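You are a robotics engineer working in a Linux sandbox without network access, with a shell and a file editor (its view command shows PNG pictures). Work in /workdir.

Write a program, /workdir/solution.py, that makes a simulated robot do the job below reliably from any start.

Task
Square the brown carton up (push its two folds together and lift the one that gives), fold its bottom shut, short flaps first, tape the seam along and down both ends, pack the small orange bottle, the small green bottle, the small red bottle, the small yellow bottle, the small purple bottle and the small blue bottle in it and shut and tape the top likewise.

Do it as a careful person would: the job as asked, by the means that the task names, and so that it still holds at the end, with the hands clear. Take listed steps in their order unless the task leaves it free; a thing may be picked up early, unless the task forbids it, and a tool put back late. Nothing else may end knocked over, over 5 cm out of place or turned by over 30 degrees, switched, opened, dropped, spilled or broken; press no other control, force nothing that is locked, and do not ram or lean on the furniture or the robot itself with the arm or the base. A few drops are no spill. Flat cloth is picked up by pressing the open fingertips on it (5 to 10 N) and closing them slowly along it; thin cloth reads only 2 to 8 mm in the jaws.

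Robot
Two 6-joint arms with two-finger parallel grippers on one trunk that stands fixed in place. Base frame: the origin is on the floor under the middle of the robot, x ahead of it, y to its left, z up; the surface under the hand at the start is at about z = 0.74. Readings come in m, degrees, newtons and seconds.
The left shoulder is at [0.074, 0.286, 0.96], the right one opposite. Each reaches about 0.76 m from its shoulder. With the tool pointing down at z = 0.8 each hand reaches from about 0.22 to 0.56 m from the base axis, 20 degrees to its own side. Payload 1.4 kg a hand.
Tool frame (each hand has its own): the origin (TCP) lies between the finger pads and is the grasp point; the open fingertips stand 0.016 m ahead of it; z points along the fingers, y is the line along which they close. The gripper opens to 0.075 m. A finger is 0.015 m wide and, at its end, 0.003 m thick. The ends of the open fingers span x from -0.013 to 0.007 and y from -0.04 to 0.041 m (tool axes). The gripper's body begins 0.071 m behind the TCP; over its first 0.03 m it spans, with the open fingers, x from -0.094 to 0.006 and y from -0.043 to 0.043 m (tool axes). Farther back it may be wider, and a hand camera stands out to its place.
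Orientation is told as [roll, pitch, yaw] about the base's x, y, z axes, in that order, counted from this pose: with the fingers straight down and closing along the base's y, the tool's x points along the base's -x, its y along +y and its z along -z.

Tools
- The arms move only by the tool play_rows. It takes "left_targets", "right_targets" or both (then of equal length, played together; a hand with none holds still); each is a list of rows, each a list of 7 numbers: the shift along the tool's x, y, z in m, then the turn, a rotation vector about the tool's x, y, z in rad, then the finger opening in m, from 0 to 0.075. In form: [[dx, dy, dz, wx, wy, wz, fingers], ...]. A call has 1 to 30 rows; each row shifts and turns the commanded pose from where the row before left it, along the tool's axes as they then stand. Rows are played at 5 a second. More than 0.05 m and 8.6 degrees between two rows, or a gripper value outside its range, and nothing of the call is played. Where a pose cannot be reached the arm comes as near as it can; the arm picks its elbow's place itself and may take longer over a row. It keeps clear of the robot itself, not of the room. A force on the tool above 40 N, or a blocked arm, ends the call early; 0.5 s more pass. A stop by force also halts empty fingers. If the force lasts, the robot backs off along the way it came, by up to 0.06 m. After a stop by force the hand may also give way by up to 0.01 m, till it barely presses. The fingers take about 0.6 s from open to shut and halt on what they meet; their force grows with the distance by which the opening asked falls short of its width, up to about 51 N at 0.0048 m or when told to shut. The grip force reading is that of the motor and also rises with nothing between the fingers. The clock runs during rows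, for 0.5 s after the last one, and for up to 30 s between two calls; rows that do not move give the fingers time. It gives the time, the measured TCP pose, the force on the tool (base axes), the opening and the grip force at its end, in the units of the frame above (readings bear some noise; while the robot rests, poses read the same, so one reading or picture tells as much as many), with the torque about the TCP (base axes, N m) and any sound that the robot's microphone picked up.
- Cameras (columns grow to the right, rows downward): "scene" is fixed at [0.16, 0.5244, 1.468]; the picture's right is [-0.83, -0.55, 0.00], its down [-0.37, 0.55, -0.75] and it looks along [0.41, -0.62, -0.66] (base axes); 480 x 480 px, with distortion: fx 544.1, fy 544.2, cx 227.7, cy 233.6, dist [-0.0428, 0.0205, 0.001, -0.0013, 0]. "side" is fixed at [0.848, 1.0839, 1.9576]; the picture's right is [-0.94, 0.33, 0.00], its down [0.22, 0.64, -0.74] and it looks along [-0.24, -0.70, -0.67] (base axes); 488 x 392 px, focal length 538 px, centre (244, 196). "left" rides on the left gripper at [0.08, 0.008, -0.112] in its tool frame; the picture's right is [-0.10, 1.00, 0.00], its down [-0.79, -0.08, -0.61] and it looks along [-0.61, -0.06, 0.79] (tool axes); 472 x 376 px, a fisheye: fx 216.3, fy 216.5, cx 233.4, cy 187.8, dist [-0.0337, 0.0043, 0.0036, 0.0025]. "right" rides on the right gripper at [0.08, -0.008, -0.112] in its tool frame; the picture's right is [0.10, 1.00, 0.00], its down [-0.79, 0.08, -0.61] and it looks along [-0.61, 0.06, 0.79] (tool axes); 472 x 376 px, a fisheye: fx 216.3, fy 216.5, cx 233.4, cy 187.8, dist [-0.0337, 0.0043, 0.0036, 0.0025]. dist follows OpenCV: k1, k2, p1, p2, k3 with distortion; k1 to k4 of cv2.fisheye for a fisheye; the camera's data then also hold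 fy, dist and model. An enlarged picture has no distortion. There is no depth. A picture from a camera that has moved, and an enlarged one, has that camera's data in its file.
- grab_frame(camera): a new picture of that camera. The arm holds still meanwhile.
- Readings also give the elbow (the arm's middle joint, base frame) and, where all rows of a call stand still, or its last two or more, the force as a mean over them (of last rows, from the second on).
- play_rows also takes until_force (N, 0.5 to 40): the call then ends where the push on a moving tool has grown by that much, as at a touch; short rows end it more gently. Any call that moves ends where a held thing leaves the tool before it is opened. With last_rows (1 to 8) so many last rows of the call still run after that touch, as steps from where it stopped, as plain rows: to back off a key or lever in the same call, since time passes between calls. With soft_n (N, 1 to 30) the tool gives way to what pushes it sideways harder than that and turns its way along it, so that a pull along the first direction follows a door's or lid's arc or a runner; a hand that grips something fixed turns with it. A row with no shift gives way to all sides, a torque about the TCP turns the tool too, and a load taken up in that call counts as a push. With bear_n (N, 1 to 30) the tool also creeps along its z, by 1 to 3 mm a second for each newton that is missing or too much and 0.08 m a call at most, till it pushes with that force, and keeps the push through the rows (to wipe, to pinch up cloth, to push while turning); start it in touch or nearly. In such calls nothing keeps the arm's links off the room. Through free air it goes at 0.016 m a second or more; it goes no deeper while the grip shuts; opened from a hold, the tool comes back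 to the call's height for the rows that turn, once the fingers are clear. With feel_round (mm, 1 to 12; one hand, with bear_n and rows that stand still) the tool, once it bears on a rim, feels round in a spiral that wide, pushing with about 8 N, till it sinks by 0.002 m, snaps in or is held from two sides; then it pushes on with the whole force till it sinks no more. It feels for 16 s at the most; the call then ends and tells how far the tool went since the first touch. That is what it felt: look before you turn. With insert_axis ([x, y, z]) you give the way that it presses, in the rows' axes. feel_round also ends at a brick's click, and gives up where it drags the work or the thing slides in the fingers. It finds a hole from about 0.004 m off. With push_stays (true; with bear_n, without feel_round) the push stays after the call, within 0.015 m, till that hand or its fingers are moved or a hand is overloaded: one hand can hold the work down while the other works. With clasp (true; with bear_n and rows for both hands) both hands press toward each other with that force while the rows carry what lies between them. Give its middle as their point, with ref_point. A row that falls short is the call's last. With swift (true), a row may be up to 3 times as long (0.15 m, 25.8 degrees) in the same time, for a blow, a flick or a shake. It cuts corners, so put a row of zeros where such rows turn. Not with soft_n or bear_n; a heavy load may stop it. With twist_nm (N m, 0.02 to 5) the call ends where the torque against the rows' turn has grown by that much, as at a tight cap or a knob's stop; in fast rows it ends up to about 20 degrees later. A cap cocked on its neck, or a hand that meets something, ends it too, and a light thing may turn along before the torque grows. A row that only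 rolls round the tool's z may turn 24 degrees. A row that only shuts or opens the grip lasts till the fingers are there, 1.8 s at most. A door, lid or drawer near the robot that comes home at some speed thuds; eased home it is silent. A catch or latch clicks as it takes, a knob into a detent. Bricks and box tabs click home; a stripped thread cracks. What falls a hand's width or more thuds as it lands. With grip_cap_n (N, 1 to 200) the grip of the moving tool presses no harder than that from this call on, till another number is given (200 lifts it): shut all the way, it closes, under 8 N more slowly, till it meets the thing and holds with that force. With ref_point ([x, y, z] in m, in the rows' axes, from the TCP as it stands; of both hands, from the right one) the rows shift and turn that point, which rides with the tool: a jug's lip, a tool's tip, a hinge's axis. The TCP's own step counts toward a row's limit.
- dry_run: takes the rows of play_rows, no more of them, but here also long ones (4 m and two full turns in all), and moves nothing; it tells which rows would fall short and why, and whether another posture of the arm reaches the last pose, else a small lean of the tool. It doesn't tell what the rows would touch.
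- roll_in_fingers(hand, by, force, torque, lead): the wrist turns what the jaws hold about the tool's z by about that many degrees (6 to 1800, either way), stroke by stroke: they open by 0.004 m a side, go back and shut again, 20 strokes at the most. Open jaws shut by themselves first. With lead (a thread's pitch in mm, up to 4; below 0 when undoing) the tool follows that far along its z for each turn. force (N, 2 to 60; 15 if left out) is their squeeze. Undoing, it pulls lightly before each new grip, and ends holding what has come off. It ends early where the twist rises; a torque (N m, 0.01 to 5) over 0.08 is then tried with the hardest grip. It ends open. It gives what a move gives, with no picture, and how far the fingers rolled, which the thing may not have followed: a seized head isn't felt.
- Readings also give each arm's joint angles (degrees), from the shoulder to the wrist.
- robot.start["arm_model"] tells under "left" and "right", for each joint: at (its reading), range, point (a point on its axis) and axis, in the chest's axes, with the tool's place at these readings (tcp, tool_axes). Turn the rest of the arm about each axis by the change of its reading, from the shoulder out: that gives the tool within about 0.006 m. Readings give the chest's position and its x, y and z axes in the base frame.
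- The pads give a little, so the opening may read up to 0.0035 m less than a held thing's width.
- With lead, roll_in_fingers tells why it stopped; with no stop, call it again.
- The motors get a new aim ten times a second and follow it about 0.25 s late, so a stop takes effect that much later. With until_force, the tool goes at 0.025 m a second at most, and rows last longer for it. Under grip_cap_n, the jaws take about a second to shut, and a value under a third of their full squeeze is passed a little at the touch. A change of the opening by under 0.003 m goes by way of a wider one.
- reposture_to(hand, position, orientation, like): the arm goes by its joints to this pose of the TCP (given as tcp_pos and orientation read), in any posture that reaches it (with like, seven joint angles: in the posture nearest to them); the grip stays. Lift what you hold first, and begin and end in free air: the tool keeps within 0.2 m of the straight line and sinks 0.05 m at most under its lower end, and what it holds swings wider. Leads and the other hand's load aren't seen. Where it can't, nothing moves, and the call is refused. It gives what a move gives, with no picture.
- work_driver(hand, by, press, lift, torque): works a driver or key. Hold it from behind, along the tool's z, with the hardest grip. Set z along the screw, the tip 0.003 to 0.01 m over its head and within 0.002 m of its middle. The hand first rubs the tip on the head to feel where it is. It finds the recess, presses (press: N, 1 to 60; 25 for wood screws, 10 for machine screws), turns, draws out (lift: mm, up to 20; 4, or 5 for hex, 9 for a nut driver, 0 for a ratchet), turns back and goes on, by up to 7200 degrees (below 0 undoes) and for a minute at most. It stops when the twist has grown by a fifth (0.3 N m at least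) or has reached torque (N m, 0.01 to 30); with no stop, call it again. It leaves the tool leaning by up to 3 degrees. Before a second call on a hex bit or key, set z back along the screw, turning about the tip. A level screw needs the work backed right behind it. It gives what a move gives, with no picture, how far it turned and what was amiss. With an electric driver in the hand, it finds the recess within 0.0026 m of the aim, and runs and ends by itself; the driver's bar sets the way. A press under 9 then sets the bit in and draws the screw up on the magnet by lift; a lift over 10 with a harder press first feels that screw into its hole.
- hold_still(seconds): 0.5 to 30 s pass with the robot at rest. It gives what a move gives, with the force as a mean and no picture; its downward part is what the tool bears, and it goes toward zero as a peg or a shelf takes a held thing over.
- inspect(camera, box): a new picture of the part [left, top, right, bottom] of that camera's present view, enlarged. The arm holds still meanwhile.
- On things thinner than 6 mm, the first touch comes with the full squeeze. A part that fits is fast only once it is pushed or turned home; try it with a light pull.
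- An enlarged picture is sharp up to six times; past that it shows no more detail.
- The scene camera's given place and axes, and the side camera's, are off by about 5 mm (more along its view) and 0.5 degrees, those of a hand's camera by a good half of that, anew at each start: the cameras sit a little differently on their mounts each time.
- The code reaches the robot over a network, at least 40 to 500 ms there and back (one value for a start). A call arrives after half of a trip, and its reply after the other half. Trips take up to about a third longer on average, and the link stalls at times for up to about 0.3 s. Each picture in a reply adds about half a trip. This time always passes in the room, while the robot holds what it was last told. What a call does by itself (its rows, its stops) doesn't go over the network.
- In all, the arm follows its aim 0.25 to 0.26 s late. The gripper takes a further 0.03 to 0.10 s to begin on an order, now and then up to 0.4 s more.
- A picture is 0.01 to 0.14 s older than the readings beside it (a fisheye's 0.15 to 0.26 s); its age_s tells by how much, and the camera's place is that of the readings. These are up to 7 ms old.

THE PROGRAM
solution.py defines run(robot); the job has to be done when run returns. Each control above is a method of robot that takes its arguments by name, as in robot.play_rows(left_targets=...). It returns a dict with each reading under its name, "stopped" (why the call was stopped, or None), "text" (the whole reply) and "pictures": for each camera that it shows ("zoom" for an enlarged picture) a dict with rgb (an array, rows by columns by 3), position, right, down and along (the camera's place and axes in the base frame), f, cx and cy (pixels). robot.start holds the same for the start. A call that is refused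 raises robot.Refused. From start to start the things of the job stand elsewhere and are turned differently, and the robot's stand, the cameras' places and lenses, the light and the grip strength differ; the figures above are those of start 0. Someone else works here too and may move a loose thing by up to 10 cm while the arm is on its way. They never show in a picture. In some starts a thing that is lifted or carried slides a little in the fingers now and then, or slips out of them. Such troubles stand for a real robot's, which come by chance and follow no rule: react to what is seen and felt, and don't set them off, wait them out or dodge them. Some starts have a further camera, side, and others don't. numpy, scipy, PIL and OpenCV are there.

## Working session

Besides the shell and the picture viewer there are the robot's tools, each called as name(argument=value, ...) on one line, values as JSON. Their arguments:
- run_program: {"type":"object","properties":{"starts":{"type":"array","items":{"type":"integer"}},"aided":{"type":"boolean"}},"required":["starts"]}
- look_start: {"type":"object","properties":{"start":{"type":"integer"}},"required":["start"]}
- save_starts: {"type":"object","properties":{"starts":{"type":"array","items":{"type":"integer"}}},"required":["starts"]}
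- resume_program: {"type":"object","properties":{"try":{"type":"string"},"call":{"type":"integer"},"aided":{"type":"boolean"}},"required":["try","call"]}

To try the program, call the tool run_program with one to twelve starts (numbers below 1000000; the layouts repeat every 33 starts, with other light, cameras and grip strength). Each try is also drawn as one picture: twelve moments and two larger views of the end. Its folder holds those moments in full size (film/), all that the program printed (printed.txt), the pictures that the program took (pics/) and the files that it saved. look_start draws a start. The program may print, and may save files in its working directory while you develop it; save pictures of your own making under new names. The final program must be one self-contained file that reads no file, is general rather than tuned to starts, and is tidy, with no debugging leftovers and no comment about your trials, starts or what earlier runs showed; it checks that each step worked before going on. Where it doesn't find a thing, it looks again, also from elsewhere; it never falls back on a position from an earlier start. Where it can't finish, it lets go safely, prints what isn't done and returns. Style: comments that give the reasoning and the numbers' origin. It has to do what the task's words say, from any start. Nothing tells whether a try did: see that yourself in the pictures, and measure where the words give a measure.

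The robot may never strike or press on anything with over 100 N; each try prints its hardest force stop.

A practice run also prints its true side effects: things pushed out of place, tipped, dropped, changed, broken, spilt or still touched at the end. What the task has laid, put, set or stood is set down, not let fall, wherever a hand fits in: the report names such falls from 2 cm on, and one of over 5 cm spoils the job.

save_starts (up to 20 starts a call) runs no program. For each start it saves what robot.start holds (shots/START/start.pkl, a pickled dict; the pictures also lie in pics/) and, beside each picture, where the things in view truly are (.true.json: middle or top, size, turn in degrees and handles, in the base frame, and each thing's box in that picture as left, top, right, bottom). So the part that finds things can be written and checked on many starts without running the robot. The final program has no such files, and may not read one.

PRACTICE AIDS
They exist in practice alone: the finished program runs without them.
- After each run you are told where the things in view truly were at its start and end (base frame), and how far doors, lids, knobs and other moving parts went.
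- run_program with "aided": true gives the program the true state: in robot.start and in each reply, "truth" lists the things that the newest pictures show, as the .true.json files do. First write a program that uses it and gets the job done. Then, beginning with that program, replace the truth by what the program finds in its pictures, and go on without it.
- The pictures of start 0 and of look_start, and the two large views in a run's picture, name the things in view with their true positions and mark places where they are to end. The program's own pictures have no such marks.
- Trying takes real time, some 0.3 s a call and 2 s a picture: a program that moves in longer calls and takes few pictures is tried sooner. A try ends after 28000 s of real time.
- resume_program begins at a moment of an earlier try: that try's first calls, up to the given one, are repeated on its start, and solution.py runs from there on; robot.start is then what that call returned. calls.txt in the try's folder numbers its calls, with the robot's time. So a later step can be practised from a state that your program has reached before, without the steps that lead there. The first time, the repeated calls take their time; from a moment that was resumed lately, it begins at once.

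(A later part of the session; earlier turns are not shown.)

run_program(starts=[15,21,7,20,23,28,29,32], aided=true)

```text
start 15: the program ran to its end; ended at 1382 s after 840 calls; force stops 0; side effects: none; picture: runs/060_start15/film.png
truly, at the start (base frame, m): brown carton middle [0.398, 0.033, 0.742], turned -108.0 degrees; small orange bottle middle [0.585, -0.178, 0.793], turned -168.0 degrees; brown carton inside top [0.344, 0.051, 0.798], turned -108.0 degrees; small green bottle middle [0.323, -0.258, 0.793], turned 176.0 degrees; small red bottle middle [0.502, -0.167, 0.793], turned -89.0 degrees; small yellow bottle middle [0.452, -0.247, 0.793], turned -144.0 degrees; small purple bottle middle [0.519, -0.357, 0.793], turned -19.0 degrees; small blue bottle middle [0.422, -0.33, 0.793], turned -62.0 degrees; brown carton back bottom flap middle [0.278, -0.043, 0.749], turned to 0.0 degrees (shut 90.0, open 0.0); brown carton front bottom flap middle [0.312, 0.061, 0.742], turned to 0.0 degrees (shut 90.0, open 0.0); brown carton back wall middle [0.364, -0.071, 0.749], turned to 178.0 degrees (shut 90.0, open 0.0); brown carton left bottom flap middle [0.323, 0.084, 0.748], turned to 0.0 degrees (shut 90.0, open 0.0); brown carton right wall middle [0.356, -0.095, 0.744], turned to 2.0 degrees (shut 90.0, open 0.0); brown carton left wall middle [0.406, 0.057, 0.748], turned to 2.0 degrees (shut 90.0, open 0.0); brown carton back top flap middle [0.45, -0.099, 0.749], turned to 0.0 degrees (shut 90.0, open 0.0); brown carton front top flap middle [0.484, 0.005, 0.742], turned to 0.0 degrees (shut 90.0, open 0.0)
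truly, at the end (base frame, m): brown carton middle [0.395, 0.075, 0.804], turned 25.0 degrees; small orange bottle middle [0.457, 0.077, 0.801], turned -74.0 degrees; brown carton inside top [0.419, 0.023, 0.748], turned 25.0 degrees; small green bottle middle [0.473, 0.037, 0.801], turned -97.0 degrees; small red bottle middle [0.36, 0.028, 0.801], turned 17.0 degrees; small yellow bottle middle [0.385, -0.023, 0.801], turned -119.0 degrees; small purple bottle middle [0.408, 0.049, 0.797], turned 103.0 degrees; small blue bottle middle [0.435, -0.003, 0.797], turned 56.0 degrees; folded blue t-shirt middle [0.395, 0.565, 0.771], turned -179.0 degrees; folded white t-shirt middle [0.401, 0.56, 0.75], turned 179.0 degrees; brown carton left top flap middle [0.371, 0.0, 0.863], turned to 89.9 degrees (shut 90.0, open 0.0); brown carton left wall middle [0.345, -0.012, 0.804], turned to 89.8 degrees (shut 90.0, open 0.0); brown carton back top flap middle [0.432, -0.003, 0.867], turned to 90.3 degrees (shut 90.0, open 0.0); brown carton back wall middle [0.444, -0.028, 0.804], turned to 90.2 degrees (shut 90.0, open 0.0)
truly, parts that move: brown carton back bottom flap turns from 90 (shut) to 0 (open) degrees: 0 at the start, -119.7 to 90.4 on the way, 90 at the end; brown carton front bottom flap turns from 90 (shut) to 0 (open) degrees: 0 at the start, -1.5 to 90.4 on the way, 90 at the end; brown carton back wall turns from 90 (shut) to 0 (open) degrees: 178 at the start, 45 to 178 on the way, 90.2 at the end; brown carton left bottom flap turns from 90 (shut) to 0 (open) degrees: 0 at the start, -0.9 to 99.7 on the way, 89.6 at the end; brown carton right wall turns from 90 (shut) to 0 (open) degrees: 2 at the start, 2 to 135 on the way, 89.8 at the end; brown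 carton left wall turns from 90 (shut) to 0 (open) degrees: 2 at the start, 2 to 135 on the way, 89.8 at the end; brown carton back top flap turns from 90 (shut) to 0 (open) degrees: 0 at the start, -1.4 to 90.4 on the way, 90.3 at the end; brown carton front top flap turns from 90 (shut) to 0 (open) degrees: 0 at the start, -1.9 to 90.4 on the way, 90.3 at the end

start 21: the program ran to its end; ended at 1594 s after 874 calls; force stops 0; side effects: none; picture: runs/060_start21/film.png
truly, at the start (base frame, m): brown carton middle [0.488, 0.151, 0.742], turned -53.0 degrees; small orange bottle middle [0.653, -0.285, 0.793], turned -25.0 degrees; brown carton inside top [0.443, 0.117, 0.798], turned -53.0 degrees; small green bottle middle [0.452, -0.165, 0.793], turned 65.0 degrees; small red bottle middle [0.479, -0.082, 0.793], turned -73.0 degrees; small yellow bottle middle [0.616, -0.207, 0.793], turned -141.0 degrees; small purple bottle middle [0.426, -0.284, 0.793], turned -119.0 degrees; small blue bottle middle [0.542, -0.178, 0.793], turned 133.0 degrees; brown carton left bottom flap middle [0.403, 0.119, 0.748], turned to 0.0 degrees (shut 90.0, open 0.0); brown carton front bottom flap middle [0.415, 0.097, 0.742], turned to 0.0 degrees (shut 90.0, open 0.0); brown carton back bottom flap middle [0.481, 0.009, 0.749], turned to 0.0 degrees (shut 90.0, open 0.0); brown carton left wall middle [0.473, 0.171, 0.748], turned to 2.0 degrees (shut 90.0, open 0.0); brown carton back wall middle [0.554, 0.063, 0.749], turned to 178.0 degrees (shut 90.0, open 0.0); brown carton left top flap middle [0.543, 0.223, 0.748], turned to 0.0 degrees (shut 90.0, open 0.0); brown carton front top flap middle [0.561, 0.205, 0.742], turned to 0.0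 degrees (shut 90.0, open 0.0); brown carton back top flap middle [0.627, 0.117, 0.749], turned to 0.0 degrees (shut 90.0, open 0.0)
truly, at the end (base frame, m): brown carton middle [0.421, 0.07, 0.804], turned 29.0 degrees; small orange bottle middle [0.482, 0.07, 0.801], turned 88.0 degrees; brown carton inside top [0.448, 0.02, 0.748], turned 29.0 degrees; small green bottle middle [0.507, 0.02, 0.801], turned 167.0 degrees; small red bottle middle [0.392, 0.02, 0.801], turned -55.0 degrees; small yellow bottle middle [0.418, -0.034, 0.801], turned -115.0 degrees; small blue bottle middle [0.458, -0.007, 0.797], turned -90.0 degrees; brown carton left top flap middle [0.402, -0.005, 0.863], turned to 89.8 degrees (shut 90.0, open 0.0); brown carton left wall middle [0.377, -0.019, 0.804], turned to 89.6 degrees (shut 90.0, open 0.0); brown carton back top flap middle [0.463, -0.004, 0.867], turned to 90.2 degrees (shut 90.0, open 0.0); brown carton back wall middle [0.476, -0.029, 0.804], turned to 90.4 degrees (shut 90.0, open 0.0); folded blue t-shirt middle [0.495, 0.665, 0.771], turned -179.0 degrees; brown carton left bottom flap middle [0.402, -0.005, 0.745], turned to 89.6 degrees (shut 90.0, open 0.0); folded white t-shirt middle [0.501, 0.66, 0.75], turned 179.0 degrees; brown carton front top flap middle [0.434, 0.045, 0.867], turned to 90.2 degrees (shut 90.0, open 0.0)
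truly, parts that move: brown carton left bottom flap turns from 90 (shut) to 0 (open) degrees: 0 at the start, 0 to 99.4 on the way, 89.6 at the end; brown carton front bottom flap turns from 90 (shut) to 0 (open) degrees: 0 at the start, -4.2 to 90.4 on the way, 90 at the end; brown carton back bottom flap turns from 90 (shut) to 0 (open) degrees: 0 at the start, -106.7 to 90.4 on the way, 90 at the end; brown carton left wall turns from 90 (shut) to 0 (open) degrees: 2 at the start, 2 to 135 on the way, 89.6 at the end; brown carton back wall turns from 90 (shut) to 0 (open) degrees: 178 at the start, 45 to 178 on the way, 90.4 at the end; brown carton left top flap turns from 90 (shut) to 0 (open) degrees: 0 at the start, -0.2 to 97.5 on the way, 89.8 at the end; brown carton front top flap turns from 90 (shut) to 0 (open) degrees: 0 at the start, -1.8 to 90.4 on the way, 90.2 at the end; brown carton back top flap turns from 90 (shut) to 0 (open) degrees: 0 at the start, -1.2 to 90.4 on the way, 90.2 at the end

start 7: the program ran to its end; ended at 1767 s after 1086 calls; force stops 0; side effects: none; picture: runs/060_start7/film.png
truly, at the start (base frame, m): brown carton middle [0.516, 0.222, 0.742], turned -89.0 degrees; small orange bottle middle [0.537, -0.028, 0.793], turned -47.0 degrees; brown carton inside top [0.46, 0.221, 0.798], turned -89.0 degrees; small green bottle middle [0.524, -0.229, 0.793], turned -102.0 degrees; small red bottle middle [0.485, -0.144, 0.793], turned -139.0 degrees; small yellow bottle middle [0.625, -0.043, 0.793], turned 105.0 degrees; small purple bottle middle [0.587, -0.113, 0.793], turned 99.0 degrees; small blue bottle middle [0.728, -0.116, 0.793], turned 96.0 degrees; brown carton back bottom flap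 middle [0.428, 0.11, 0.749], turned to 0.0 degrees (shut 90.0, open 0.0); brown carton front bottom flap middle [0.425, 0.22, 0.742], turned to 0.0 degrees (shut 90.0, open 0.0); brown carton left bottom flap middle [0.429, 0.245, 0.748], turned to 0.0 degrees (shut 90.0, open 0.0); brown carton back wall middle [0.519, 0.112, 0.749], turned to 178.0 degrees (shut 90.0, open 0.0); brown carton left wall middle [0.516, 0.247, 0.748], turned to 2.0 degrees (shut 90.0, open 0.0); brown carton back top flap middle [0.61, 0.114, 0.749], turned to 0.0 degrees (shut 90.0, open 0.0); brown carton left top flap middle [0.602, 0.249, 0.748], turned to 0.0 degrees (shut 90.0, open 0.0); brown carton front top flap middle [0.607, 0.224, 0.742], turned to 0.0 degrees (shut 90.0, open 0.0)
truly, at the end (base frame, m): brown carton middle [0.459, 0.046, 0.804], turned 22.0 degrees; small orange bottle middle [0.521, 0.046, 0.801], turned 54.0 degrees; brown carton inside top [0.48, -0.007, 0.748], turned 22.0 degrees; small green bottle middle [0.54, 0.0, 0.801], turned 10.0 degrees; small red bottle middle [0.426, -0.002, 0.801], turned -146.0 degrees; small yellow bottle middle [0.449, -0.052, 0.801], turned 103.0 degrees; small purple bottle middle [0.466, 0.022, 0.797], turned -167.0 degrees; small blue bottle middle [0.487, -0.029, 0.797], turned 162.0 degrees; brown carton left top flap middle [0.431, -0.027, 0.863], turned to 89.8 degrees (shut 90.0, open 0.0); brown carton left wall middle [0.405, -0.038, 0.804], turned to 89.0 degrees (shut 90.0, open 0.0); brown carton back top flap middle [0.493, -0.033, 0.867], turned to 90.3 degrees (shut 90.0, open 0.0); brown carton back wall middle [0.504, -0.059, 0.804], turned to 91.0 degrees (shut 90.0, open 0.0)
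truly, parts that move: brown carton back bottom flap turns from 90 (shut) to 0 (open) degrees: 0 at the start, -106.1 to 90.4 on the way, 90 at the end; brown carton front bottom flap turns from 90 (shut) to 0 (open) degrees: 0 at the start, -4.7 to 90.4 on the way, 90 at the end; brown carton left bottom flap turns from 90 (shut) to 0 (open) degrees: 0 at the start, 0 to 95.4 on the way, 89.6 at the end; brown carton back wall turns from 90 (shut) to 0 (open) degrees: 178 at the start, 45 to 178 on the way, 91 at the end; brown carton left wall turns from 90 (shut) to 0 (open) degrees: 2 at the start, 2 to 135 on the way, 89 at the end; brown carton back top flap turns from 90 (shut) to 0 (open) degrees: 0 at the start, -0.8 to 90.4 on the way, 90.3 at the end; brown carton left top flap turns from 90 (shut) to 0 (open) degrees: 0 at the start, 0 to 98.1 on the way, 89.8 at the end; brown carton front top flap turns from 90 (shut) to 0 (open) degrees: 0 at the start, -2.4 to 90.4 on the way, 90.3 at the end

start 20: the program ran to its end; ended at 1519 s after 852 calls; force stops 0; side effects: none; picture: runs/060_start20/film.png
truly, at the start (base frame, m): brown carton middle [0.483, 0.171, 0.742], turned -53.0 degrees; small orange bottle middle [0.457, -0.311, 0.793], turned -27.0 degrees; brown carton inside top [0.438, 0.136, 0.798], turned -53.0 degrees; small green bottle middle [0.488, -0.21, 0.793], turned 100.0 degrees; small red bottle middle [0.537, -0.085, 0.793], turned 12.0 degrees; small yellow bottle middle [0.651, -0.164, 0.793], turned 178.0 degrees; small purple bottle middle [0.384, -0.172, 0.793], turned 128.0 degrees; small blue bottle middle [0.669, -0.036, 0.793], turned -130.0 degrees; brown carton left bottom flap middle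 [0.399, 0.138, 0.748], turned to 0.0 degrees (shut 90.0, open 0.0); brown carton front bottom flap middle [0.411, 0.116, 0.742], turned to 0.0 degrees (shut 90.0, open 0.0); brown carton back bottom flap middle [0.478, 0.028, 0.749], turned to 0.0 degrees (shut 90.0, open 0.0); brown carton left wall middle [0.468, 0.191, 0.748], turned to 2.0 degrees (shut 90.0, open 0.0); brown carton back wall middle [0.55, 0.083, 0.749], turned to 178.0 degrees (shut 90.0, open 0.0); brown carton left top flap middle [0.537, 0.243, 0.748], turned to 0.0 degrees (shut 90.0, open 0.0); brown carton front top flap middle [0.556, 0.226, 0.742], turned to 0.0 degrees (shut 90.0, open 0.0); brown carton back top flap middle [0.622, 0.138, 0.749], turned to 0.0 degrees (shut 90.0, open 0.0)
truly, at the end (base frame, m): brown carton middle [0.383, 0.069, 0.804], turned 22.0 degrees; brown carton inside top [0.404, 0.017, 0.748], turned 22.0 degrees; small green bottle middle [0.453, 0.027, 0.801], turned -158.0 degrees; small red bottle middle [0.341, 0.026, 0.801], turned 96.0 degrees; small yellow bottle middle [0.375, -0.031, 0.801], turned -168.0 degrees; small blue bottle middle [0.407, 0.004, 0.797], turned -40.0 degrees; folded blue t-shirt middle [0.445, 0.665, 0.771], turned -179.0 degrees; folded white t-shirt middle [0.451, 0.66, 0.75], turned 179.0 degrees; brown carton left top flap middle [0.356, -0.003, 0.863], turned to 89.9 degrees (shut 90.0, open 0.0); brown carton left wall middle [0.33, -0.014, 0.804], turned to 88.8 degrees (shut 90.0, open 0.0); brown carton back top flap middle [0.417, -0.009, 0.867], turned to 90.4 degrees (shut 90.0, open 0.0); brown carton back wall middle [0.428, -0.035, 0.804], turned to 91.2 degrees (shut 90.0, open 0.0); blue tape gun middle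 [0.48, 0.388, 0.769], turned -4.0 degrees
truly, parts that move: brown carton left bottom flap turns from 90 (shut) to 0 (open) degrees: 0 at the start, -0.5 to 99.3 on the way, 89.6 at the end; brown carton front bottom flap turns from 90 (shut) to 0 (open) degrees: 0 at the start, -6 to 90.4 on the way, 90 at the end; brown carton back bottom flap turns from 90 (shut) to 0 (open) degrees: 0 at the start, -118.8 to 90.4 on the way, 90 at the end; brown carton left wall turns from 90 (shut) to 0 (open) degrees: 2 at the start, 2 to 135 on the way, 88.8 at the end; brown carton back wall turns from 90 (shut) to 0 (open) degrees: 178 at the start, 45 to 178 on the way, 91.2 at the end; brown carton left top flap turns from 90 (shut) to 0 (open) degrees: 0 at the start, 0 to 98.3 on the way, 89.9 at the end; brown carton front top flap turns from 90 (shut) to 0 (open) degrees: 0 at the start, -5 to 90.4 on the way, 90.3 at the end; brown carton back top flap turns from 90 (shut) to 0 (open) degrees: 0 at the start, -1.7 to 90.4 on the way, 90.4 at the end

start 23: the program ran to its end; ended at 1622 s after 915 calls; force stops 0; side effects: none; picture: runs/060_start23/film.png
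truly, at the start (base frame, m): brown carton middle [0.424, 0.034, 0.742], turned -53.0 degrees; small orange bottle middle [0.363, -0.188, 0.793], turned 73.0 degrees; brown carton inside top [0.379, -0.001, 0.798], turned -53.0 degrees; small green bottle middle [0.564, -0.294, 0.793], turned -107.0 degrees; small red bottle middle [0.446, -0.299, 0.793], turned 27.0 degrees; small yellow bottle middle [0.616, -0.185, 0.793], turned 51.0 degrees; small purple bottle middle [0.36, -0.305, 0.793], turned -89.0 degrees; small blue bottle middle [0.508, -0.191, 0.793], turned -171.0 degrees; brown carton left bottom flap middle [0.339, 0.001, 0.748], turned to 0.0 degrees (shut 90.0, open 0.0); brown carton front bottom flap middle [0.351, -0.022, 0.742], turned to 0.0 degrees (shut 90.0, open 0.0); brown carton left wall middle [0.408, 0.054, 0.748], turned to 2.0 degrees (shut 90.0, open 0.0); brown carton back bottom flap middle [0.418, -0.109, 0.749], turned to 0.0 degrees (shut 90.0, open 0.0); brown carton left top flap middle [0.478, 0.106, 0.748], turned to 0.0 degrees (shut 90.0, open 0.0); brown carton back wall middle [0.49, -0.054, 0.749], turned to 178.0 degrees (shut 90.0, open 0.0); brown carton front top flap middle [0.496, 0.089, 0.742], turned to 0.0 degrees (shut 90.0, open 0.0); brown carton back top flap middle [0.563, 0.001, 0.749], turned to 0.0 degrees (shut 90.0, open 0.0)
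truly, at the end (base frame, m): brown carton middle [0.396, 0.082, 0.804], turned 24.0 degrees; small orange bottle middle [0.455, 0.083, 0.801], turned 170.0 degrees; brown carton inside top [0.418, 0.03, 0.748], turned 24.0 degrees; small green bottle middle [0.469, 0.043, 0.801], turned 10.0 degrees; small red bottle middle [0.355, 0.036, 0.801], turned 148.0 degrees; small yellow bottle middle [0.385, -0.018, 0.801], turned 71.0 degrees; small purple bottle middle [0.403, 0.057, 0.797], turned 31.0 degrees; small blue bottle middle [0.427, 0.007, 0.797], turned -73.0 degrees; folded blue t-shirt middle [0.445, 0.615, 0.771], turned -179.0 degrees; folded white t-shirt middle [0.451, 0.61, 0.75], turned 179.0 degrees; brown carton left top flap middle [0.371, 0.01, 0.863], turned to 89.9 degrees (shut 90.0, open 0.0); brown carton left wall middle [0.345, -0.002, 0.804], turned to 87.9 degrees (shut 90.0, open 0.0); brown carton back top flap middle [0.433, 0.005, 0.867], turned to 90.4 degrees (shut 90.0, open 0.0); brown carton back wall middle [0.445, -0.021, 0.804], turned to 92.1 degrees (shut 90.0, open 0.0); blue tape gun middle [0.473, 0.332, 0.769], turned 13.0 degrees
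truly, parts that move: brown carton left bottom flap turns from 90 (shut) to 0 (open) degrees: 0 at the start, -1.1 to 96.4 on the way, 89.6 at the end; brown carton front bottom flap turns from 90 (shut) to 0 (open) degrees: 0 at the start, -4.8 to 90.4 on the way, 90 at the end; brown carton left wall turns from 90 (shut) to 0 (open) degrees: 2 at the start, 2 to 135 on the way, 87.9 at the end; brown carton back bottom flap turns from 90 (shut) to 0 (open) degrees: 0 at the start, -120.8 to 90.4 on the way, 90 at the end; brown carton left top flap turns from 90 (shut) to 0 (open) degrees: 0 at the start, 0 to 97.4 on the way, 89.9 at the end; brown carton back wall turns from 90 (shut) to 0 (open) degrees: 178 at the start, 45 to 178 on the way, 92.1 at the end; brown carton front top flap turns from 90 (shut) to 0 (open) degrees: 0 at the start, -2.3 to 90.4 on the way, 90.3 at the end; brown carton back top flap turns from 90 (shut) to 0 (open) degrees: 0 at the start, -1.5 to 90.4 on the way, 90.4 at the end

start 28: the program ran to its end; ended at 1370 s after 884 calls; force stops 0; side effects: none; picture: runs/060_start28/film.png
truly, at the start (base frame, m): brown carton middle [0.488, 0.019, 0.742], turned -84.0 degrees; small orange bottle middle [0.544, -0.207, 0.793], turned 27.0 degrees; brown carton inside top [0.431, 0.013, 0.798], turned -84.0 degrees; small green bottle middle [0.431, -0.323, 0.793], turned -149.0 degrees; small red bottle middle [0.681, -0.133, 0.793], turned 50.0 degrees; small yellow bottle middle [0.652, -0.261, 0.793], turned -170.0 degrees; small purple bottle middle [0.513, -0.343, 0.793], turned 136.0 degrees; small blue bottle middle [0.365, -0.227, 0.793], turned -38.0 degrees; brown carton left bottom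 flap middle [0.399, 0.035, 0.748], turned to 0.0 degrees (shut 90.0, open 0.0); brown carton front bottom flap middle [0.397, 0.009, 0.742], turned to 0.0 degrees (shut 90.0, open 0.0); brown carton back bottom flap middle [0.409, -0.1, 0.749], turned to 0.0 degrees (shut 90.0, open 0.0); brown carton left wall middle [0.485, 0.044, 0.748], turned to 2.0 degrees (shut 90.0, open 0.0); brown carton back wall middle [0.499, -0.091, 0.749], turned to 178.0 degrees (shut 90.0, open 0.0); brown carton left top flap middle [0.572, 0.052, 0.748], turned to 0.0 degrees (shut 90.0, open 0.0); brown carton front top flap middle [0.578, 0.028, 0.742], turned to 0.0 degrees (shut 90.0, open 0.0); brown carton back top flap middle [0.589, -0.082, 0.749], turned to 0.0 degrees (shut 90.0, open 0.0)
truly, at the end (base frame, m): brown carton middle [0.39, 0.083, 0.804], turned 23.0 degrees; small orange bottle middle [0.452, 0.083, 0.801], turned 124.0 degrees; brown carton inside top [0.412, 0.031, 0.748], turned 23.0 degrees; small green bottle middle [0.469, 0.043, 0.801], turned -30.0 degrees; small red bottle middle [0.358, 0.036, 0.801], turned 77.0 degrees; small yellow bottle middle [0.38, -0.019, 0.801], turned -145.0 degrees; small purple bottle middle [0.403, 0.057, 0.797], turned -103.0 degrees; small blue bottle middle [0.432, 0.008, 0.797], turned 63.0 degrees; folded blue t-shirt middle [0.445, 0.565, 0.771], turned -179.0 degrees; folded white t-shirt middle [0.451, 0.56, 0.75], turned 179.0 degrees; brown carton left top flap middle [0.365, 0.011, 0.863], turned to 89.9 degrees (shut 90.0, open 0.0); brown carton left wall middle [0.339, -0.001, 0.804], turned to 87.8 degrees (shut 90.0, open 0.0); brown carton back top flap middle [0.427, 0.006, 0.867], turned to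 90.4 degrees (shut 90.0, open 0.0); brown carton back wall middle [0.438, -0.02, 0.804], turned to 92.2 degrees (shut 90.0, open 0.0)
truly, parts that move: brown carton left bottom flap turns from 90 (shut) to 0 (open) degrees: 0 at the start, 0 to 100.8 on the way, 89.6 at the end; brown carton front bottom flap turns from 90 (shut) to 0 (open) degrees: 0 at the start, -3.4 to 90.4 on the way, 90 at the end; brown carton back bottom flap turns from 90 (shut) to 0 (open) degrees: 0 at the start, -120.8 to 90.4 on the way, 90 at the end; brown carton left wall turns from 90 (shut) to 0 (open) degrees: 2 at the start, 2 to 135 on the way, 87.8 at the end; brown carton back wall turns from 90 (shut) to 0 (open) degrees: 178 at the start, 45 to 178 on the way, 92.2 at the end; brown carton left top flap turns from 90 (shut) to 0 (open) degrees: 0 at the start, -0.2 to 98.5 on the way, 89.9 at the end; brown carton front top flap turns from 90 (shut) to 0 (open) degrees: 0 at the start, -2.3 to 90.4 on the way, 90.3 at the end; brown carton back top flap turns from 90 (shut) to 0 (open) degrees: 0 at the start, -1.1 to 90.4 on the way, 90.4 at the end

start 29: the program ran to its end; ended at 1514 s after 855 calls; force stops 0; side effects: none; picture: runs/060_start29/film.png
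truly, at the start (base frame, m): brown carton middle [0.514, 0.057, 0.742], turned -109.0 degrees; small orange bottle middle [0.589, -0.198, 0.793], turned 102.0 degrees; brown carton inside top [0.461, 0.075, 0.798], turned -109.0 degrees; small green bottle middle [0.354, -0.183, 0.793], turned -33.0 degrees; small red bottle middle [0.368, -0.269, 0.793], turned 98.0 degrees; small yellow bottle middle [0.653, -0.045, 0.793], turned 144.0 degrees; small purple bottle middle [0.441, -0.162, 0.793], turned -23.0 degrees; small blue bottle middle [0.509, -0.344, 0.793], turned -28.0 degrees; folded blue t-shirt middle [0.445, 0.615, 0.771], turned -179.0 degrees; folded white t-shirt middle [0.451, 0.61, 0.75], turned 179.0 degrees; blue tape gun middle [0.515, 0.308, 0.769], turned 10.0 degrees; brown carton left bottom flap middle [0.441, 0.109, 0.748], turned to 0.0 degrees (shut 90.0, open 0.0); brown carton front bottom flap middle [0.429, 0.087, 0.742], turned to 0.0 degrees (shut 90.0, open 0.0)
truly, at the end (base frame, m): brown carton middle [0.391, 0.076, 0.804], turned 26.0 degrees; small orange bottle middle [0.451, 0.079, 0.801], turned -172.0 degrees; brown carton inside top [0.415, 0.025, 0.748], turned 26.0 degrees; small green bottle middle [0.463, 0.039, 0.801], turned 57.0 degrees; small red bottle middle [0.356, 0.026, 0.801], turned 119.0 degrees; small yellow bottle middle [0.376, -0.017, 0.801], turned -135.0 degrees; small purple bottle middle [0.399, 0.052, 0.797], turned 75.0 degrees; small blue bottle middle [0.423, 0.009, 0.797], turned 103.0 degrees; folded blue t-shirt middle [0.445, 0.615, 0.771], turned -179.0 degrees; folded white t-shirt middle [0.451, 0.61, 0.75], turned 179.0 degrees; brown carton left top flap middle [0.368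, 0.002, 0.863], turned to 89.9 degrees (shut 90.0, open 0.0); brown carton left wall middle [0.342, -0.01, 0.804], turned to 89.2 degrees (shut 90.0, open 0.0); brown carton back top flap middle [0.429, 0.0, 0.867], turned to 90.4 degrees (shut 90.0, open 0.0); brown carton back wall middle [0.441, -0.026, 0.804], turned to 90.8 degrees (shut 90.0, open 0.0)
truly, parts that move: brown carton left bottom flap turns from 90 (shut) to 0 (open) degrees: 0 at the start, 0 to 100.1 on the way, 89.6 at the end; brown carton front bottom flap turns from 90 (shut) to 0 (open) degrees: 0 at the start, -3.1 to 90.4 on the way, 90 at the end; brown carton back wall turns from 90 (shut) to 0 (open) degrees: 178 at the start, 45.6 to 178 on the way, 90.8 at the end; brown carton back bottom flap turns from 90 (shut) to 0 (open) degrees: 0 at the start, -111.5 to 90.4 on the way, 90 at the end; brown carton back top flap turns from 90 (shut) to 0 (open) degrees: 0 at the start, -1.6 to 90.4 on the way, 90.4 at the end; brown carton left wall turns from 90 (shut) to 0 (open) degrees: 2 at the start, 2 to 134.4 on the way, 89.2 at the end; brown carton front top flap turns from 90 (shut) to 0 (open) degrees: 0 at the start, -2.6 to 90.4 on the way, 90.3 at the end; brown carton left top flap turns from 90 (shut) to 0 (open) degrees: 0 at the start, -4.7 to 96 on the way, 89.9 at the end

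start 32: the program ran to its end; ended at 1955 s after 1025 calls; force stops 1, the hardest at 40 N; side effects: none; picture: runs/060_start32/film.png
truly, at the start (base frame, m): brown carton middle [0.353, 0.202, 0.742], turned -70.0 degrees; small orange bottle middle [0.533, -0.104, 0.793], turned -1.0 degrees; brown carton inside top [0.3, 0.183, 0.798], turned -70.0 degrees; small green bottle middle [0.455, -0.211, 0.793], turned -54.0 degrees; small red bottle middle [0.573, 0.055, 0.793], turned -20.0 degrees; small yellow bottle middle [0.394, -0.128, 0.793], turned 12.0 degrees; small purple bottle middle [0.475, -0.303, 0.793], turned -6.0 degrees; small blue bottle middle [0.304, -0.122, 0.793], turned -25.0 degrees; brown carton back bottom flap middle [0.305, 0.068, 0.749], turned to 0.0 degrees (shut 90.0, open 0.0); brown carton front bottom flap middle [0.268, 0.171, 0.742], turned to 0.0 degrees (shut 90.0, open 0.0); brown carton left bottom flap middle [0.263, 0.196, 0.748], turned to 0.0 degrees (shut 90.0, open 0.0); brown carton back wall middle [0.39, 0.098, 0.749], turned to 178.0 degrees (shut 90.0, open 0.0); brown carton left wall middle [0.345, 0.225, 0.748], turned to 2.0 degrees (shut 90.0, open 0.0); brown carton back top flap middle [0.476, 0.129, 0.749], turned to 0.0 degrees (shut 90.0, open 0.0); brown carton left top flap middle [0.427, 0.254, 0.748], turned to 0.0 degrees (shut 90.0, open 0.0); brown carton front top flap middle [0.439, 0.232, 0.742], turned to 0.0 degrees (shut 90.0, open 0.0)
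truly, at the end (base frame, m): brown carton middle [0.394, 0.074, 0.804], turned 27.0 degrees; small orange bottle middle [0.453, 0.079, 0.801], turned 98.0 degrees; brown carton inside top [0.42, 0.024, 0.748], turned 27.0 degrees; small green bottle middle [0.472, 0.04, 0.801], turned 51.0 degrees; small red bottle middle [0.359, 0.024, 0.801], turned -68.0 degrees; small yellow bottle middle [0.384, -0.026, 0.801], turned 18.0 degrees; small purple bottle middle [0.4, 0.05, 0.797], turned 115.0 degrees; small blue bottle middle [0.425, 0.013, 0.797], turned 12.0 degrees; folded blue t-shirt middle [0.395, 0.665, 0.771], turned -179.0 degrees; folded white t-shirt middle [0.401, 0.66, 0.75], turned 179.0 degrees; brown carton left top flap middle [0.372, -0.001, 0.863], turned to 89.9 degrees (shut 90.0, open 0.0); brown carton left wall middle [0.346, -0.014, 0.804], turned to 90.2 degrees (shut 90.0, open 0.0); blue tape gun middle [0.453, 0.389, 0.769], turned 8.0 degrees; brown carton back top flap middle [0.432, -0.002, 0.867], turned to 90.4 degrees (shut 90.0, open 0.0); brown carton back wall middle [0.445, -0.027, 0.804], turned to 89.8 degrees (shut 90.0, open 0.0)
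truly, parts that move: brown carton back bottom flap turns from 90 (shut) to 0 (open) degrees: 0 at the start, -119.6 to 90.4 on the way, 90 at the end; brown carton front bottom flap turns from 90 (shut) to 0 (open) degrees: 0 at the start, -2.8 to 90.4 on the way, 90 at the end; brown carton left bottom flap turns from 90 (shut) to 0 (open) degrees: 0 at the start, 0 to 96.6 on the way, 89.6 at the end; brown carton back wall turns from 90 (shut) to 0 (open) degrees: 178 at the start, 45 to 178 on the way, 89.8 at the end; brown carton left wall turns from 90 (shut) to 0 (open) degrees: 2 at the start, 2 to 135 on the way, 90.2 at the end; brown carton back top flap turns from 90 (shut) to 0 (open) degrees: 0 at the start, -1.7 to 90.4 on the way, 90.4 at the end; brown carton left top flap turns from 90 (shut) to 0 (open) degrees: 0 at the start, 0 to 99.4 on the way, 89.9 at the end; brown carton front top flap turns from 90 (shut) to 0 (open) degrees: 0 at the start, -4.3 to 90.4 on the way, 90.3 at the end
```

```bash
cd /workdir; cp -r src src_060; for s in 15 21 7 20 23 28 29 32; do echo "--- $s"; grep -h '^==\|Trouble\|GAVE\|CRASH\|^   heard' runs/060_start$s/out.txt | sed 's/^== //; s/ t=.*//' | tr '\n' '|' | cut -c1-900; echo; done; tools/far '060*' | cut -c1-120; tools/slips 060
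```

```text
--- 15
0survey @1|1square_up @20|1raised @123|2shut @160|   heard rrrrrrrrrrrrrrrS|3turn_over @377|4pack @425|5shut @595|   heard rrrrrrrrrrrrrrS|6return_gun @823|7next @840|

--- 21
0survey @1|1square_up @25|1raised @159|2shut @202|   heard rrrrrrrrrrrrrrrrS|3turn_over @430|4pack @471|5shut @644|   heard rrrrrrrrrrrrSrS|6return_gun @856|7next @874|

--- 7
0survey @1|1square_up @20|1raised @161|2shut @205|   heard rrrrrrrrrrrrS|3turn_over @441|4pack @483|Trouble: the held thing left the tool.|Trouble: the held thing left the tool.|5shut @735|   heard rrrrrrrrrrSrSrS|Trouble: the strip of tape is broken or too short.|   heard rrrrrrrrrrrrrrSrS|6return_gun @1069|7next @1086|

--- 20
0survey @1|1square_up @20|1raised @142|2shut @181|   heard rrrrrrrrrrrrrrrS|3turn_over @403|4pack @453|5shut @622|   heard rrrrrrrrrrrrrrrrSrS|6return_gun @832|7next @852|

--- 23
0survey @1|1square_up @20|1raised @117|2shut @154|   heard rrrrrrrrrrrrrrrS|3turn_over @379|4pack @429|Trouble: the held thing left the tool.|Trouble: the held thing left the tool.|5shut @675|   heard rrrrrrrrrrrrrrrrS|6return_gun @896|7next @915|

--- 28
0survey @1|1square_up @20|1raised @134|2shut @174|   heard rrrrrrrrrrrrrS|3turn_over @394|4pack @443|Trouble: the held thing left the tool.|5shut @644|   heard rrrrrrrrrrrrrSrS|6return_gun @864|7next @884|

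--- 29
0survey @1|1square_up @20|Trouble: the held thing left the tool.|1raised @150|2shut @191|   heard rrrrrrrrrrrrrrrrS|3turn_over @399|4pack @449|5shut @621|   heard SrrrrrrrrrrrrrrrrSrS|6return_gun @835|7next @855|

--- 32
0survey @1|1square_up @20|Trouble: the held thing left the tool.|Trouble: the force on the tool passed its limit at 40 N (the readings are from after the stop).|1raised @297|2shut @336|   heard rrrrrrrrrrrrrrrS|3turn_over @567|4pack @616|5shut @786|   heard rSrrrrrrrrrrrrrSrS|6return_gun @1008|7next @1025|

60/15 bot .r.r.     c 92 1 read lean 52 askew 0 err -2 -12 4 yaw -1 t89 W90 F5.3 [  1  42  89 -40  32  52]
60/15 top .r..      c 93 -7 read lean 52 askew -2 err -1 -12 7 yaw -4 t89 W90 F6.3 [  3  55  77 -42  26  52]
60/20 bot .r.r.     c 93 -4 read lean 53 askew 0 err 17 -2 0 yaw -3 t90 W89 F5.5 [  1  44  88 -42  30  53]
60/20 top .r.r.Sr   c 90 -9 read lean 52 askew 1 err 14 -1 8 yaw -1 t90 W89 F6.8 [  2  54  78 -43  25  52]
60/21 bot .r.r.     c 94 -7 read lean 53 askew -4 err -8 -20 4 yaw -2 t89 W90 F5.3 [  3  51  70 -28  27  51]
60/21 top .r.r.Sr   c 90 -5 read lean 51 askew -2 err -13 -25 10 yaw -2 t89 W90 F5.3 [  4  56  74 -39  30  51]
60/23 bot .r.r.     c 92 -9 read lean 53 askew -2 err 1 -13 3 yaw -3 t90 W88 F5.8 [  0  44  84 -37  26  51]
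60/23 top .r.r.     c 93 -8 read lean 52 askew -2 err -0 -13 10 yaw -3 t90 W88 F5.6 [  2  57  75 -41  24  52]
60/28 bot .r.r.     c 91 4 read lean 53 askew -3 err -1 -19 3 yaw -3 t89 W88 F6.0 [  2  42  88 -38  31  51]
60/28 top .r.r.Sr   c 94 -6 read lean 52 askew -4 err 2 -17 13 yaw -4 t89 W88 F5.4 [  3  58  70 -37  22  51]
60/29 bot .r.r.     c 94 -4 read lean 53 askew -2 err 3 -4 1 yaw -3 t89 W89 F6.2 [  0  44  85 -37  29  52]
60/29 top .r.r.Sr   c 94 -5 read lean 52 askew -2 err 6 -6 10 yaw -2 t90 W89 F7.3 [  2  55  77 -42  25  52]
60/32 bot .r.r.     c 92 1 read lean 52 askew -1 err 0 -8 2 yaw -2 t89 W90 F5.4 [  2  41  90 -39  33  51]
60/32 top .r.r.Sr   c 91 1 read lean 52 askew -2 err 2 -10 12 yaw -5 t89 W90 F5.6 [  2  53  79 -40  28  50]
60/7 bot .r.r.     c 98 1 read lean 55 askew -3 err -5 -3 -2 yaw 0 t91 W89 F5.1 [  5  63  53 -23  30  53]
60/7 top .Sr..Sr   c 93 -5 read lean 52 askew -1 err -7 -12 4 yaw -3 t88 W89 F0.1 [  7  76  33 -17  28  50]
60/7 top .r.r.Sr   c 89 -10 read lean 52 askew -2 err -4 2 3 yaw 1 t89 W89 F1.3 [  5  73  37 -12  26  45]
060_start23 442 right w0 t=810 dt=0.0 moved [0. 0. 0.] stopped in row 1 (
060_start23 589 right w32 t=1076 dt=2.6 moved [ 4.  0. 29.] stopped in row 5 (
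060_start28 510 right w32 t=822 dt=5.6 moved [ 41.  56. 107.] stopped in row 9 (
060_start29 50 right w32 t=90 dt=2.2 moved [-3. -1. 23.] stopped in row 5 (
060_start32 88 right w31 t=167 dt=6.2 moved [  32. -173.  119.] stopped in row 9 (
060_start7 584 right w0 t=947 dt=0.0 moved [0. 0. 0.] stopped in row 1 (
060_start7 619 right w32 t=1007 dt=2.1 moved [ 2. -1. 30.] stopped in row 5 (
```

```bash
cd /workdir; cat tools/ends; for s in 15 23 7; do echo "--- $s"; grep -h '^   taped\|^   heard' runs/060_start$s/out.txt | cut -c1-100; done; tools/o 60 15 '5shut' 120 | grep -A60 '^ tilt' | grep -v look | sed -n 18,44p
```

```text
#!/usr/bin/env python3
# ends run:start:index ... : rectified end walls from is_taped's pictures
import sys,re
exec(open('/workdir/tools/redo.py').read())
ims=[]
for a in sys.argv[1:]:
    run,st,k=map(int,a.split(':')); txt=open('/workdir/runs/%03d_start%d/out.txt'%(run,st)).read()
    n=int(re.findall(r'look#(\d+) lr q[^\n]*\n +taped',txt)[k]); restore(run,st,n+1); row=[]
    for m in (n-1,n):
        restore(run,st,n+1); A.last=[k for k in L if k['n']<=n and 'left_tcp_pos' in k['reply']][-1]['reply']; h=pics(m)[0]; cam=S.view(h)
        P=grid(-SIDE[h]*(LONG+CARD),np.linspace(-.065,.065,195),np.linspace(.01,-.135,218)).reshape(195,218,3).transpose(1,0,2)
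        im=sample(cam['rgb'],project(cam,apply(S.rim,P)))[:,:,::-1].copy(); im=cv2.convertScaleAbs(im,alpha=1.7); cv2.putText(im,a+h[0],(2,12),0,.4,(0,255,255)); row.append(im)
    ims.append(np.vstack(row))
cv2.imwrite('/workdir/v/a.png',np.hstack(ims))
--- 15
   heard rrrrrrrrrrrrrrrS
   taped 0.34 [2.4 2.4 2.4 2.4 2.5 2.5 2.5 2.5]
   taped 0.45 [1.4 1.5 1.5 1.4 1.3 1.1 0.9 1.  1. ]
   taped 0.33 [2.5 2.5 2.4 2.4 1.3 1.  1.  1.  1. ]
   taped 0.45 [1.7 1.6 1.6 1.6 1.4 1.4]
   taped 0.34 [2.5 2.5 2.5 2.5 2.4 2.4]
   heard rrrrrrrrrrrrrrS
   taped 0.34 [2.5 2.4 2.4 2.4 2.4 2.5 2.5 2.5]
   taped 0.41 [1.4 1.  1.  0.9 1.  1.1 1.5 2.  2.1]
   taped 0.33 [2.5 2.6 2.5 2.  1.1 1.4 2.2 2.1 2.1]
   taped 0.4 [1.6 1.6 1.6 1.6 1.6 1.4]
   taped 0.34 [2.4 2.5 2.6 2.5 2.4 2.5]
--- 23
   heard rrrrrrrrrrrrrrrS
   taped 0.33 [2.6 2.6 2.6 2.6 2.6 2.6 2.7 2.7]
   taped 0.44 [1.5 1.6 1.6 1.6 1.4 1.1 1.  1.  1. ]
   taped 0.35 [2.7 2.8 2.8 2.  1.  1.  1.  1.  1. ]
   taped 0.43 [1.5 1.5 1.5 1.6 1.6 1.6]
   taped 0.35 [2.6 2.7 2.7 2.8 2.7 2.7]
   heard rrrrrrrrrrrrrrrrS
   taped 0.34 [2.6 2.6 2.6 2.6 2.6 2.6 2.6 2.6]
   taped 0.43 [1.7 1.7 1.7 1.7 1.5 1.1 1.3 1.9 2. ]
   taped 0.34 [2.9 2.9 2.9 2.2 1.1 1.4 2.3 2.3 2.4]
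   taped 0.42 [1.7 1.7 1.7 1.7 1.7 1.7]
   taped 0.35 [2.8 2.8 2.8 2.8 2.9 2.9]
--- 7
   heard rrrrrrrrrrrrS
   taped 0.33 [2.5 2.5 2.6 2.5 2.6 2.6 2.5 2.6]
   taped 0.45 [1.5 1.6 1.6 1.5 1.4 1.1 1.  1.  1. ]
   taped 0.35 [2.7 2.7 2.6 2.6 2.3 1.1 1.  1.  1. ]
   taped 0.45 [1.5 1.6 1.5 1.5 1.5 1.5]
   taped 0.34 [2.7 2.6 2.6 2.6 2.7 2.7]
   heard rrrrrrrrrrSrSrS
   taped 0.32 [1.5 2.6 2.6 2.6 2.6 2.5 2.6 2.6]
   taped 0.46 [1.2 1.6 1.6 1.6 1.3 1.2 1.3 1.3 1.5]
   taped 0.35 [2.7 2.7 2.8 2.5 1.1 1.4 2.7 2.7 2.8]
   taped 0.45 [1.  1.  1.  0.9 1.  1.2]
   taped 0.35 [2.6 2.6 2.7 2.7 2.7 2.7]
   taped 0.33 [1.6 2.5 2.7 2.4 2.6 2.6 2.6 2.6]
   taped 0.33 [1.6 2.7 2.5 2.5 2.6 2.6 2.5 2.6]
   taped 0.45 [1.3 1.6 1.7 1.6 1.3 1.2 1.4 1.5 1.5]
   taped 0.35 [2.7 2.7 2.7 2.7 1.3 1.1 2.4 2.7 2.7]
   taped 0.46 [1.  0.9 1.  1.  1.  1.3]
   taped 0.35 [2.6 2.6 2.7 2.7 2.7 2.7]
   heard rrrrrrrrrrrrrrSrS
   taped 0.33 [2.5 2.5 2.6 2.6 2.7 2.5 2.5 2.5]
   taped 0.45 [1.4 1.4 1.4 1.3 1.3 1.1 1.5 1.6 1.5]
   taped 0.34 [2.6 2.5 2.5 2.5 1.5 1.1 2.1 2.5 2.5]
   taped 0.44 [1.5 1.5 1.5 1.5 1.5 1.5]
   taped 0.35 [2.5 2.5 2.5 2.5 2.5 2.5]
 > heard: rip
roll [-5. -2. 16.] #784 | l e(7 1 1; 1 -2 2) F(-2.6 .4 4.4) w21.8 | C [.395 .075 .804] y25 t90 bT90 W90 fT90 lT90 rT90 |
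 > heard: rip rip rip rip
roll [24. -2. 16.] #785 | l e(2 -1 0; 1 -3 2) F(-1.2 -.3 3.6) w21.8 | C [.395 .075 .804] y25 t90 bT90 W90 fT90 lT90 rT90
 > heard: rip rip
roll [49. -3. 17.] #786 | l e(4 -2 1; 1 -3 2) F(-1.7 -.8 5.6) w21.8 | C [.395 .075 .804] y25 t90 bT90 W90 fT90 lT90 rT90
 > heard: rip rip
roll [59. -2. 16.] #787 | l e(-4 -4 0; 1 -3 2) F(-1.7 -.8 4.6) w21.8 | C [.395 .075 .804] y25 t90 bT90 W90 fT90 lT90 rT9
roll [ 98. 5. -24.] #792 | l e(13 11 -39; 3 -5 2) F(-2.7 -.3 -3.6) w21.8 | C [.395 .075 .804] y25 t90 bT90 W90 fT90 lT90
 > heard: rip
roll [ 90. -. -12.] #793 | l e(-5 -3 5; 0 0 -1) F(-2.3 -.1 -3.2) w21.8 | C [.395 .075 .804] y25 t90 bT90 W90 fT90 lT90 r
roll [ 89. -. -23.] #794 | l e(-6 -3 -5; 0 0 -1) F(5.3 2.9 -2.7) w21.8 | C [.395 .075 .804] y25 t90 bT90 W90 fT90 lT90 r
 > heard: rip
roll [ 93. -. -47.] #795 | l e(-2 -1 -2; 0 -1 0) F(5.4 3.4 -2.3) w21.8 | C [.395 .075 .804] y25 t90 bT90 W90 fT90 lT90 r
roll [ 96. 1. -64.] #796 | l e(0 1 0; 0 -1 -1) F(6.0 2.6 -2.9) w21.8 | C [.395 .075 .804] y25 t90 bT90 W90 fT90 lT90 rT9
roll [109. -1. -88.] #797 | l e(-6 -3 -6; 0 2 0) F(3.0 -.1 -4.4) w21.8 | C [.395 .075 .804] y25 t90 bT90 W90 fT90 lT90 r
roll [136. -1. -90.] #798 | l e(1 0 -6; 0 0 1) F(1.8 -.4 -5.5) w21.8 | C [.395 .075 .804] y25 t90 bT90 W90 fT90 lT90 rT9
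roll [157. 1. -94.] #799 | l e(-4 0 -7; 0 1 1) F(2.9 .0 -4.9) w21.8 | C [.395 .075 .804] y25 t90 bT90 W90 fT90 lT90 rT90
roll [183. 2. -94.] #800 | l e(-3 1 -5; 0 1 0) F(-1.6 -.1 -3.3) w21.8 | C [.395 .075 .804] y25 t90 bT90 W90 fT90 lT90 rT
 > heard: snap
roll [202. 1. -96.] #801 | l e(-4 0 -5; 0 1 0) F(-.4 .1 -5.1) w21.8 | C [.395 .075 .804] y25 t90 bT90 W90 fT90 lT90 rT90
put #810 | l e(3 -2 -1; 0 0 0) F(.0 .1 2.1) w59.8 | C [.395 .075 .804] y25 t90 bB90 fB90 fT90 lB90 lT90 W90
 heard rrrrrrrrrrrrrrS
 taped .34 [2.5 2.4 2.4 2.4 2.4 2.5 2.5 2.5]
 taped .41 [1.4 1. 1. .9 1. 1.1 1.5 2. 2.1]
 taped .33 [2.5 2.6 2.5 2. 1.1 1.4 2.2 2.1 2.1]
 taped .4 [1.6 1.6 1.6 1.6 1.6 1.4]
```

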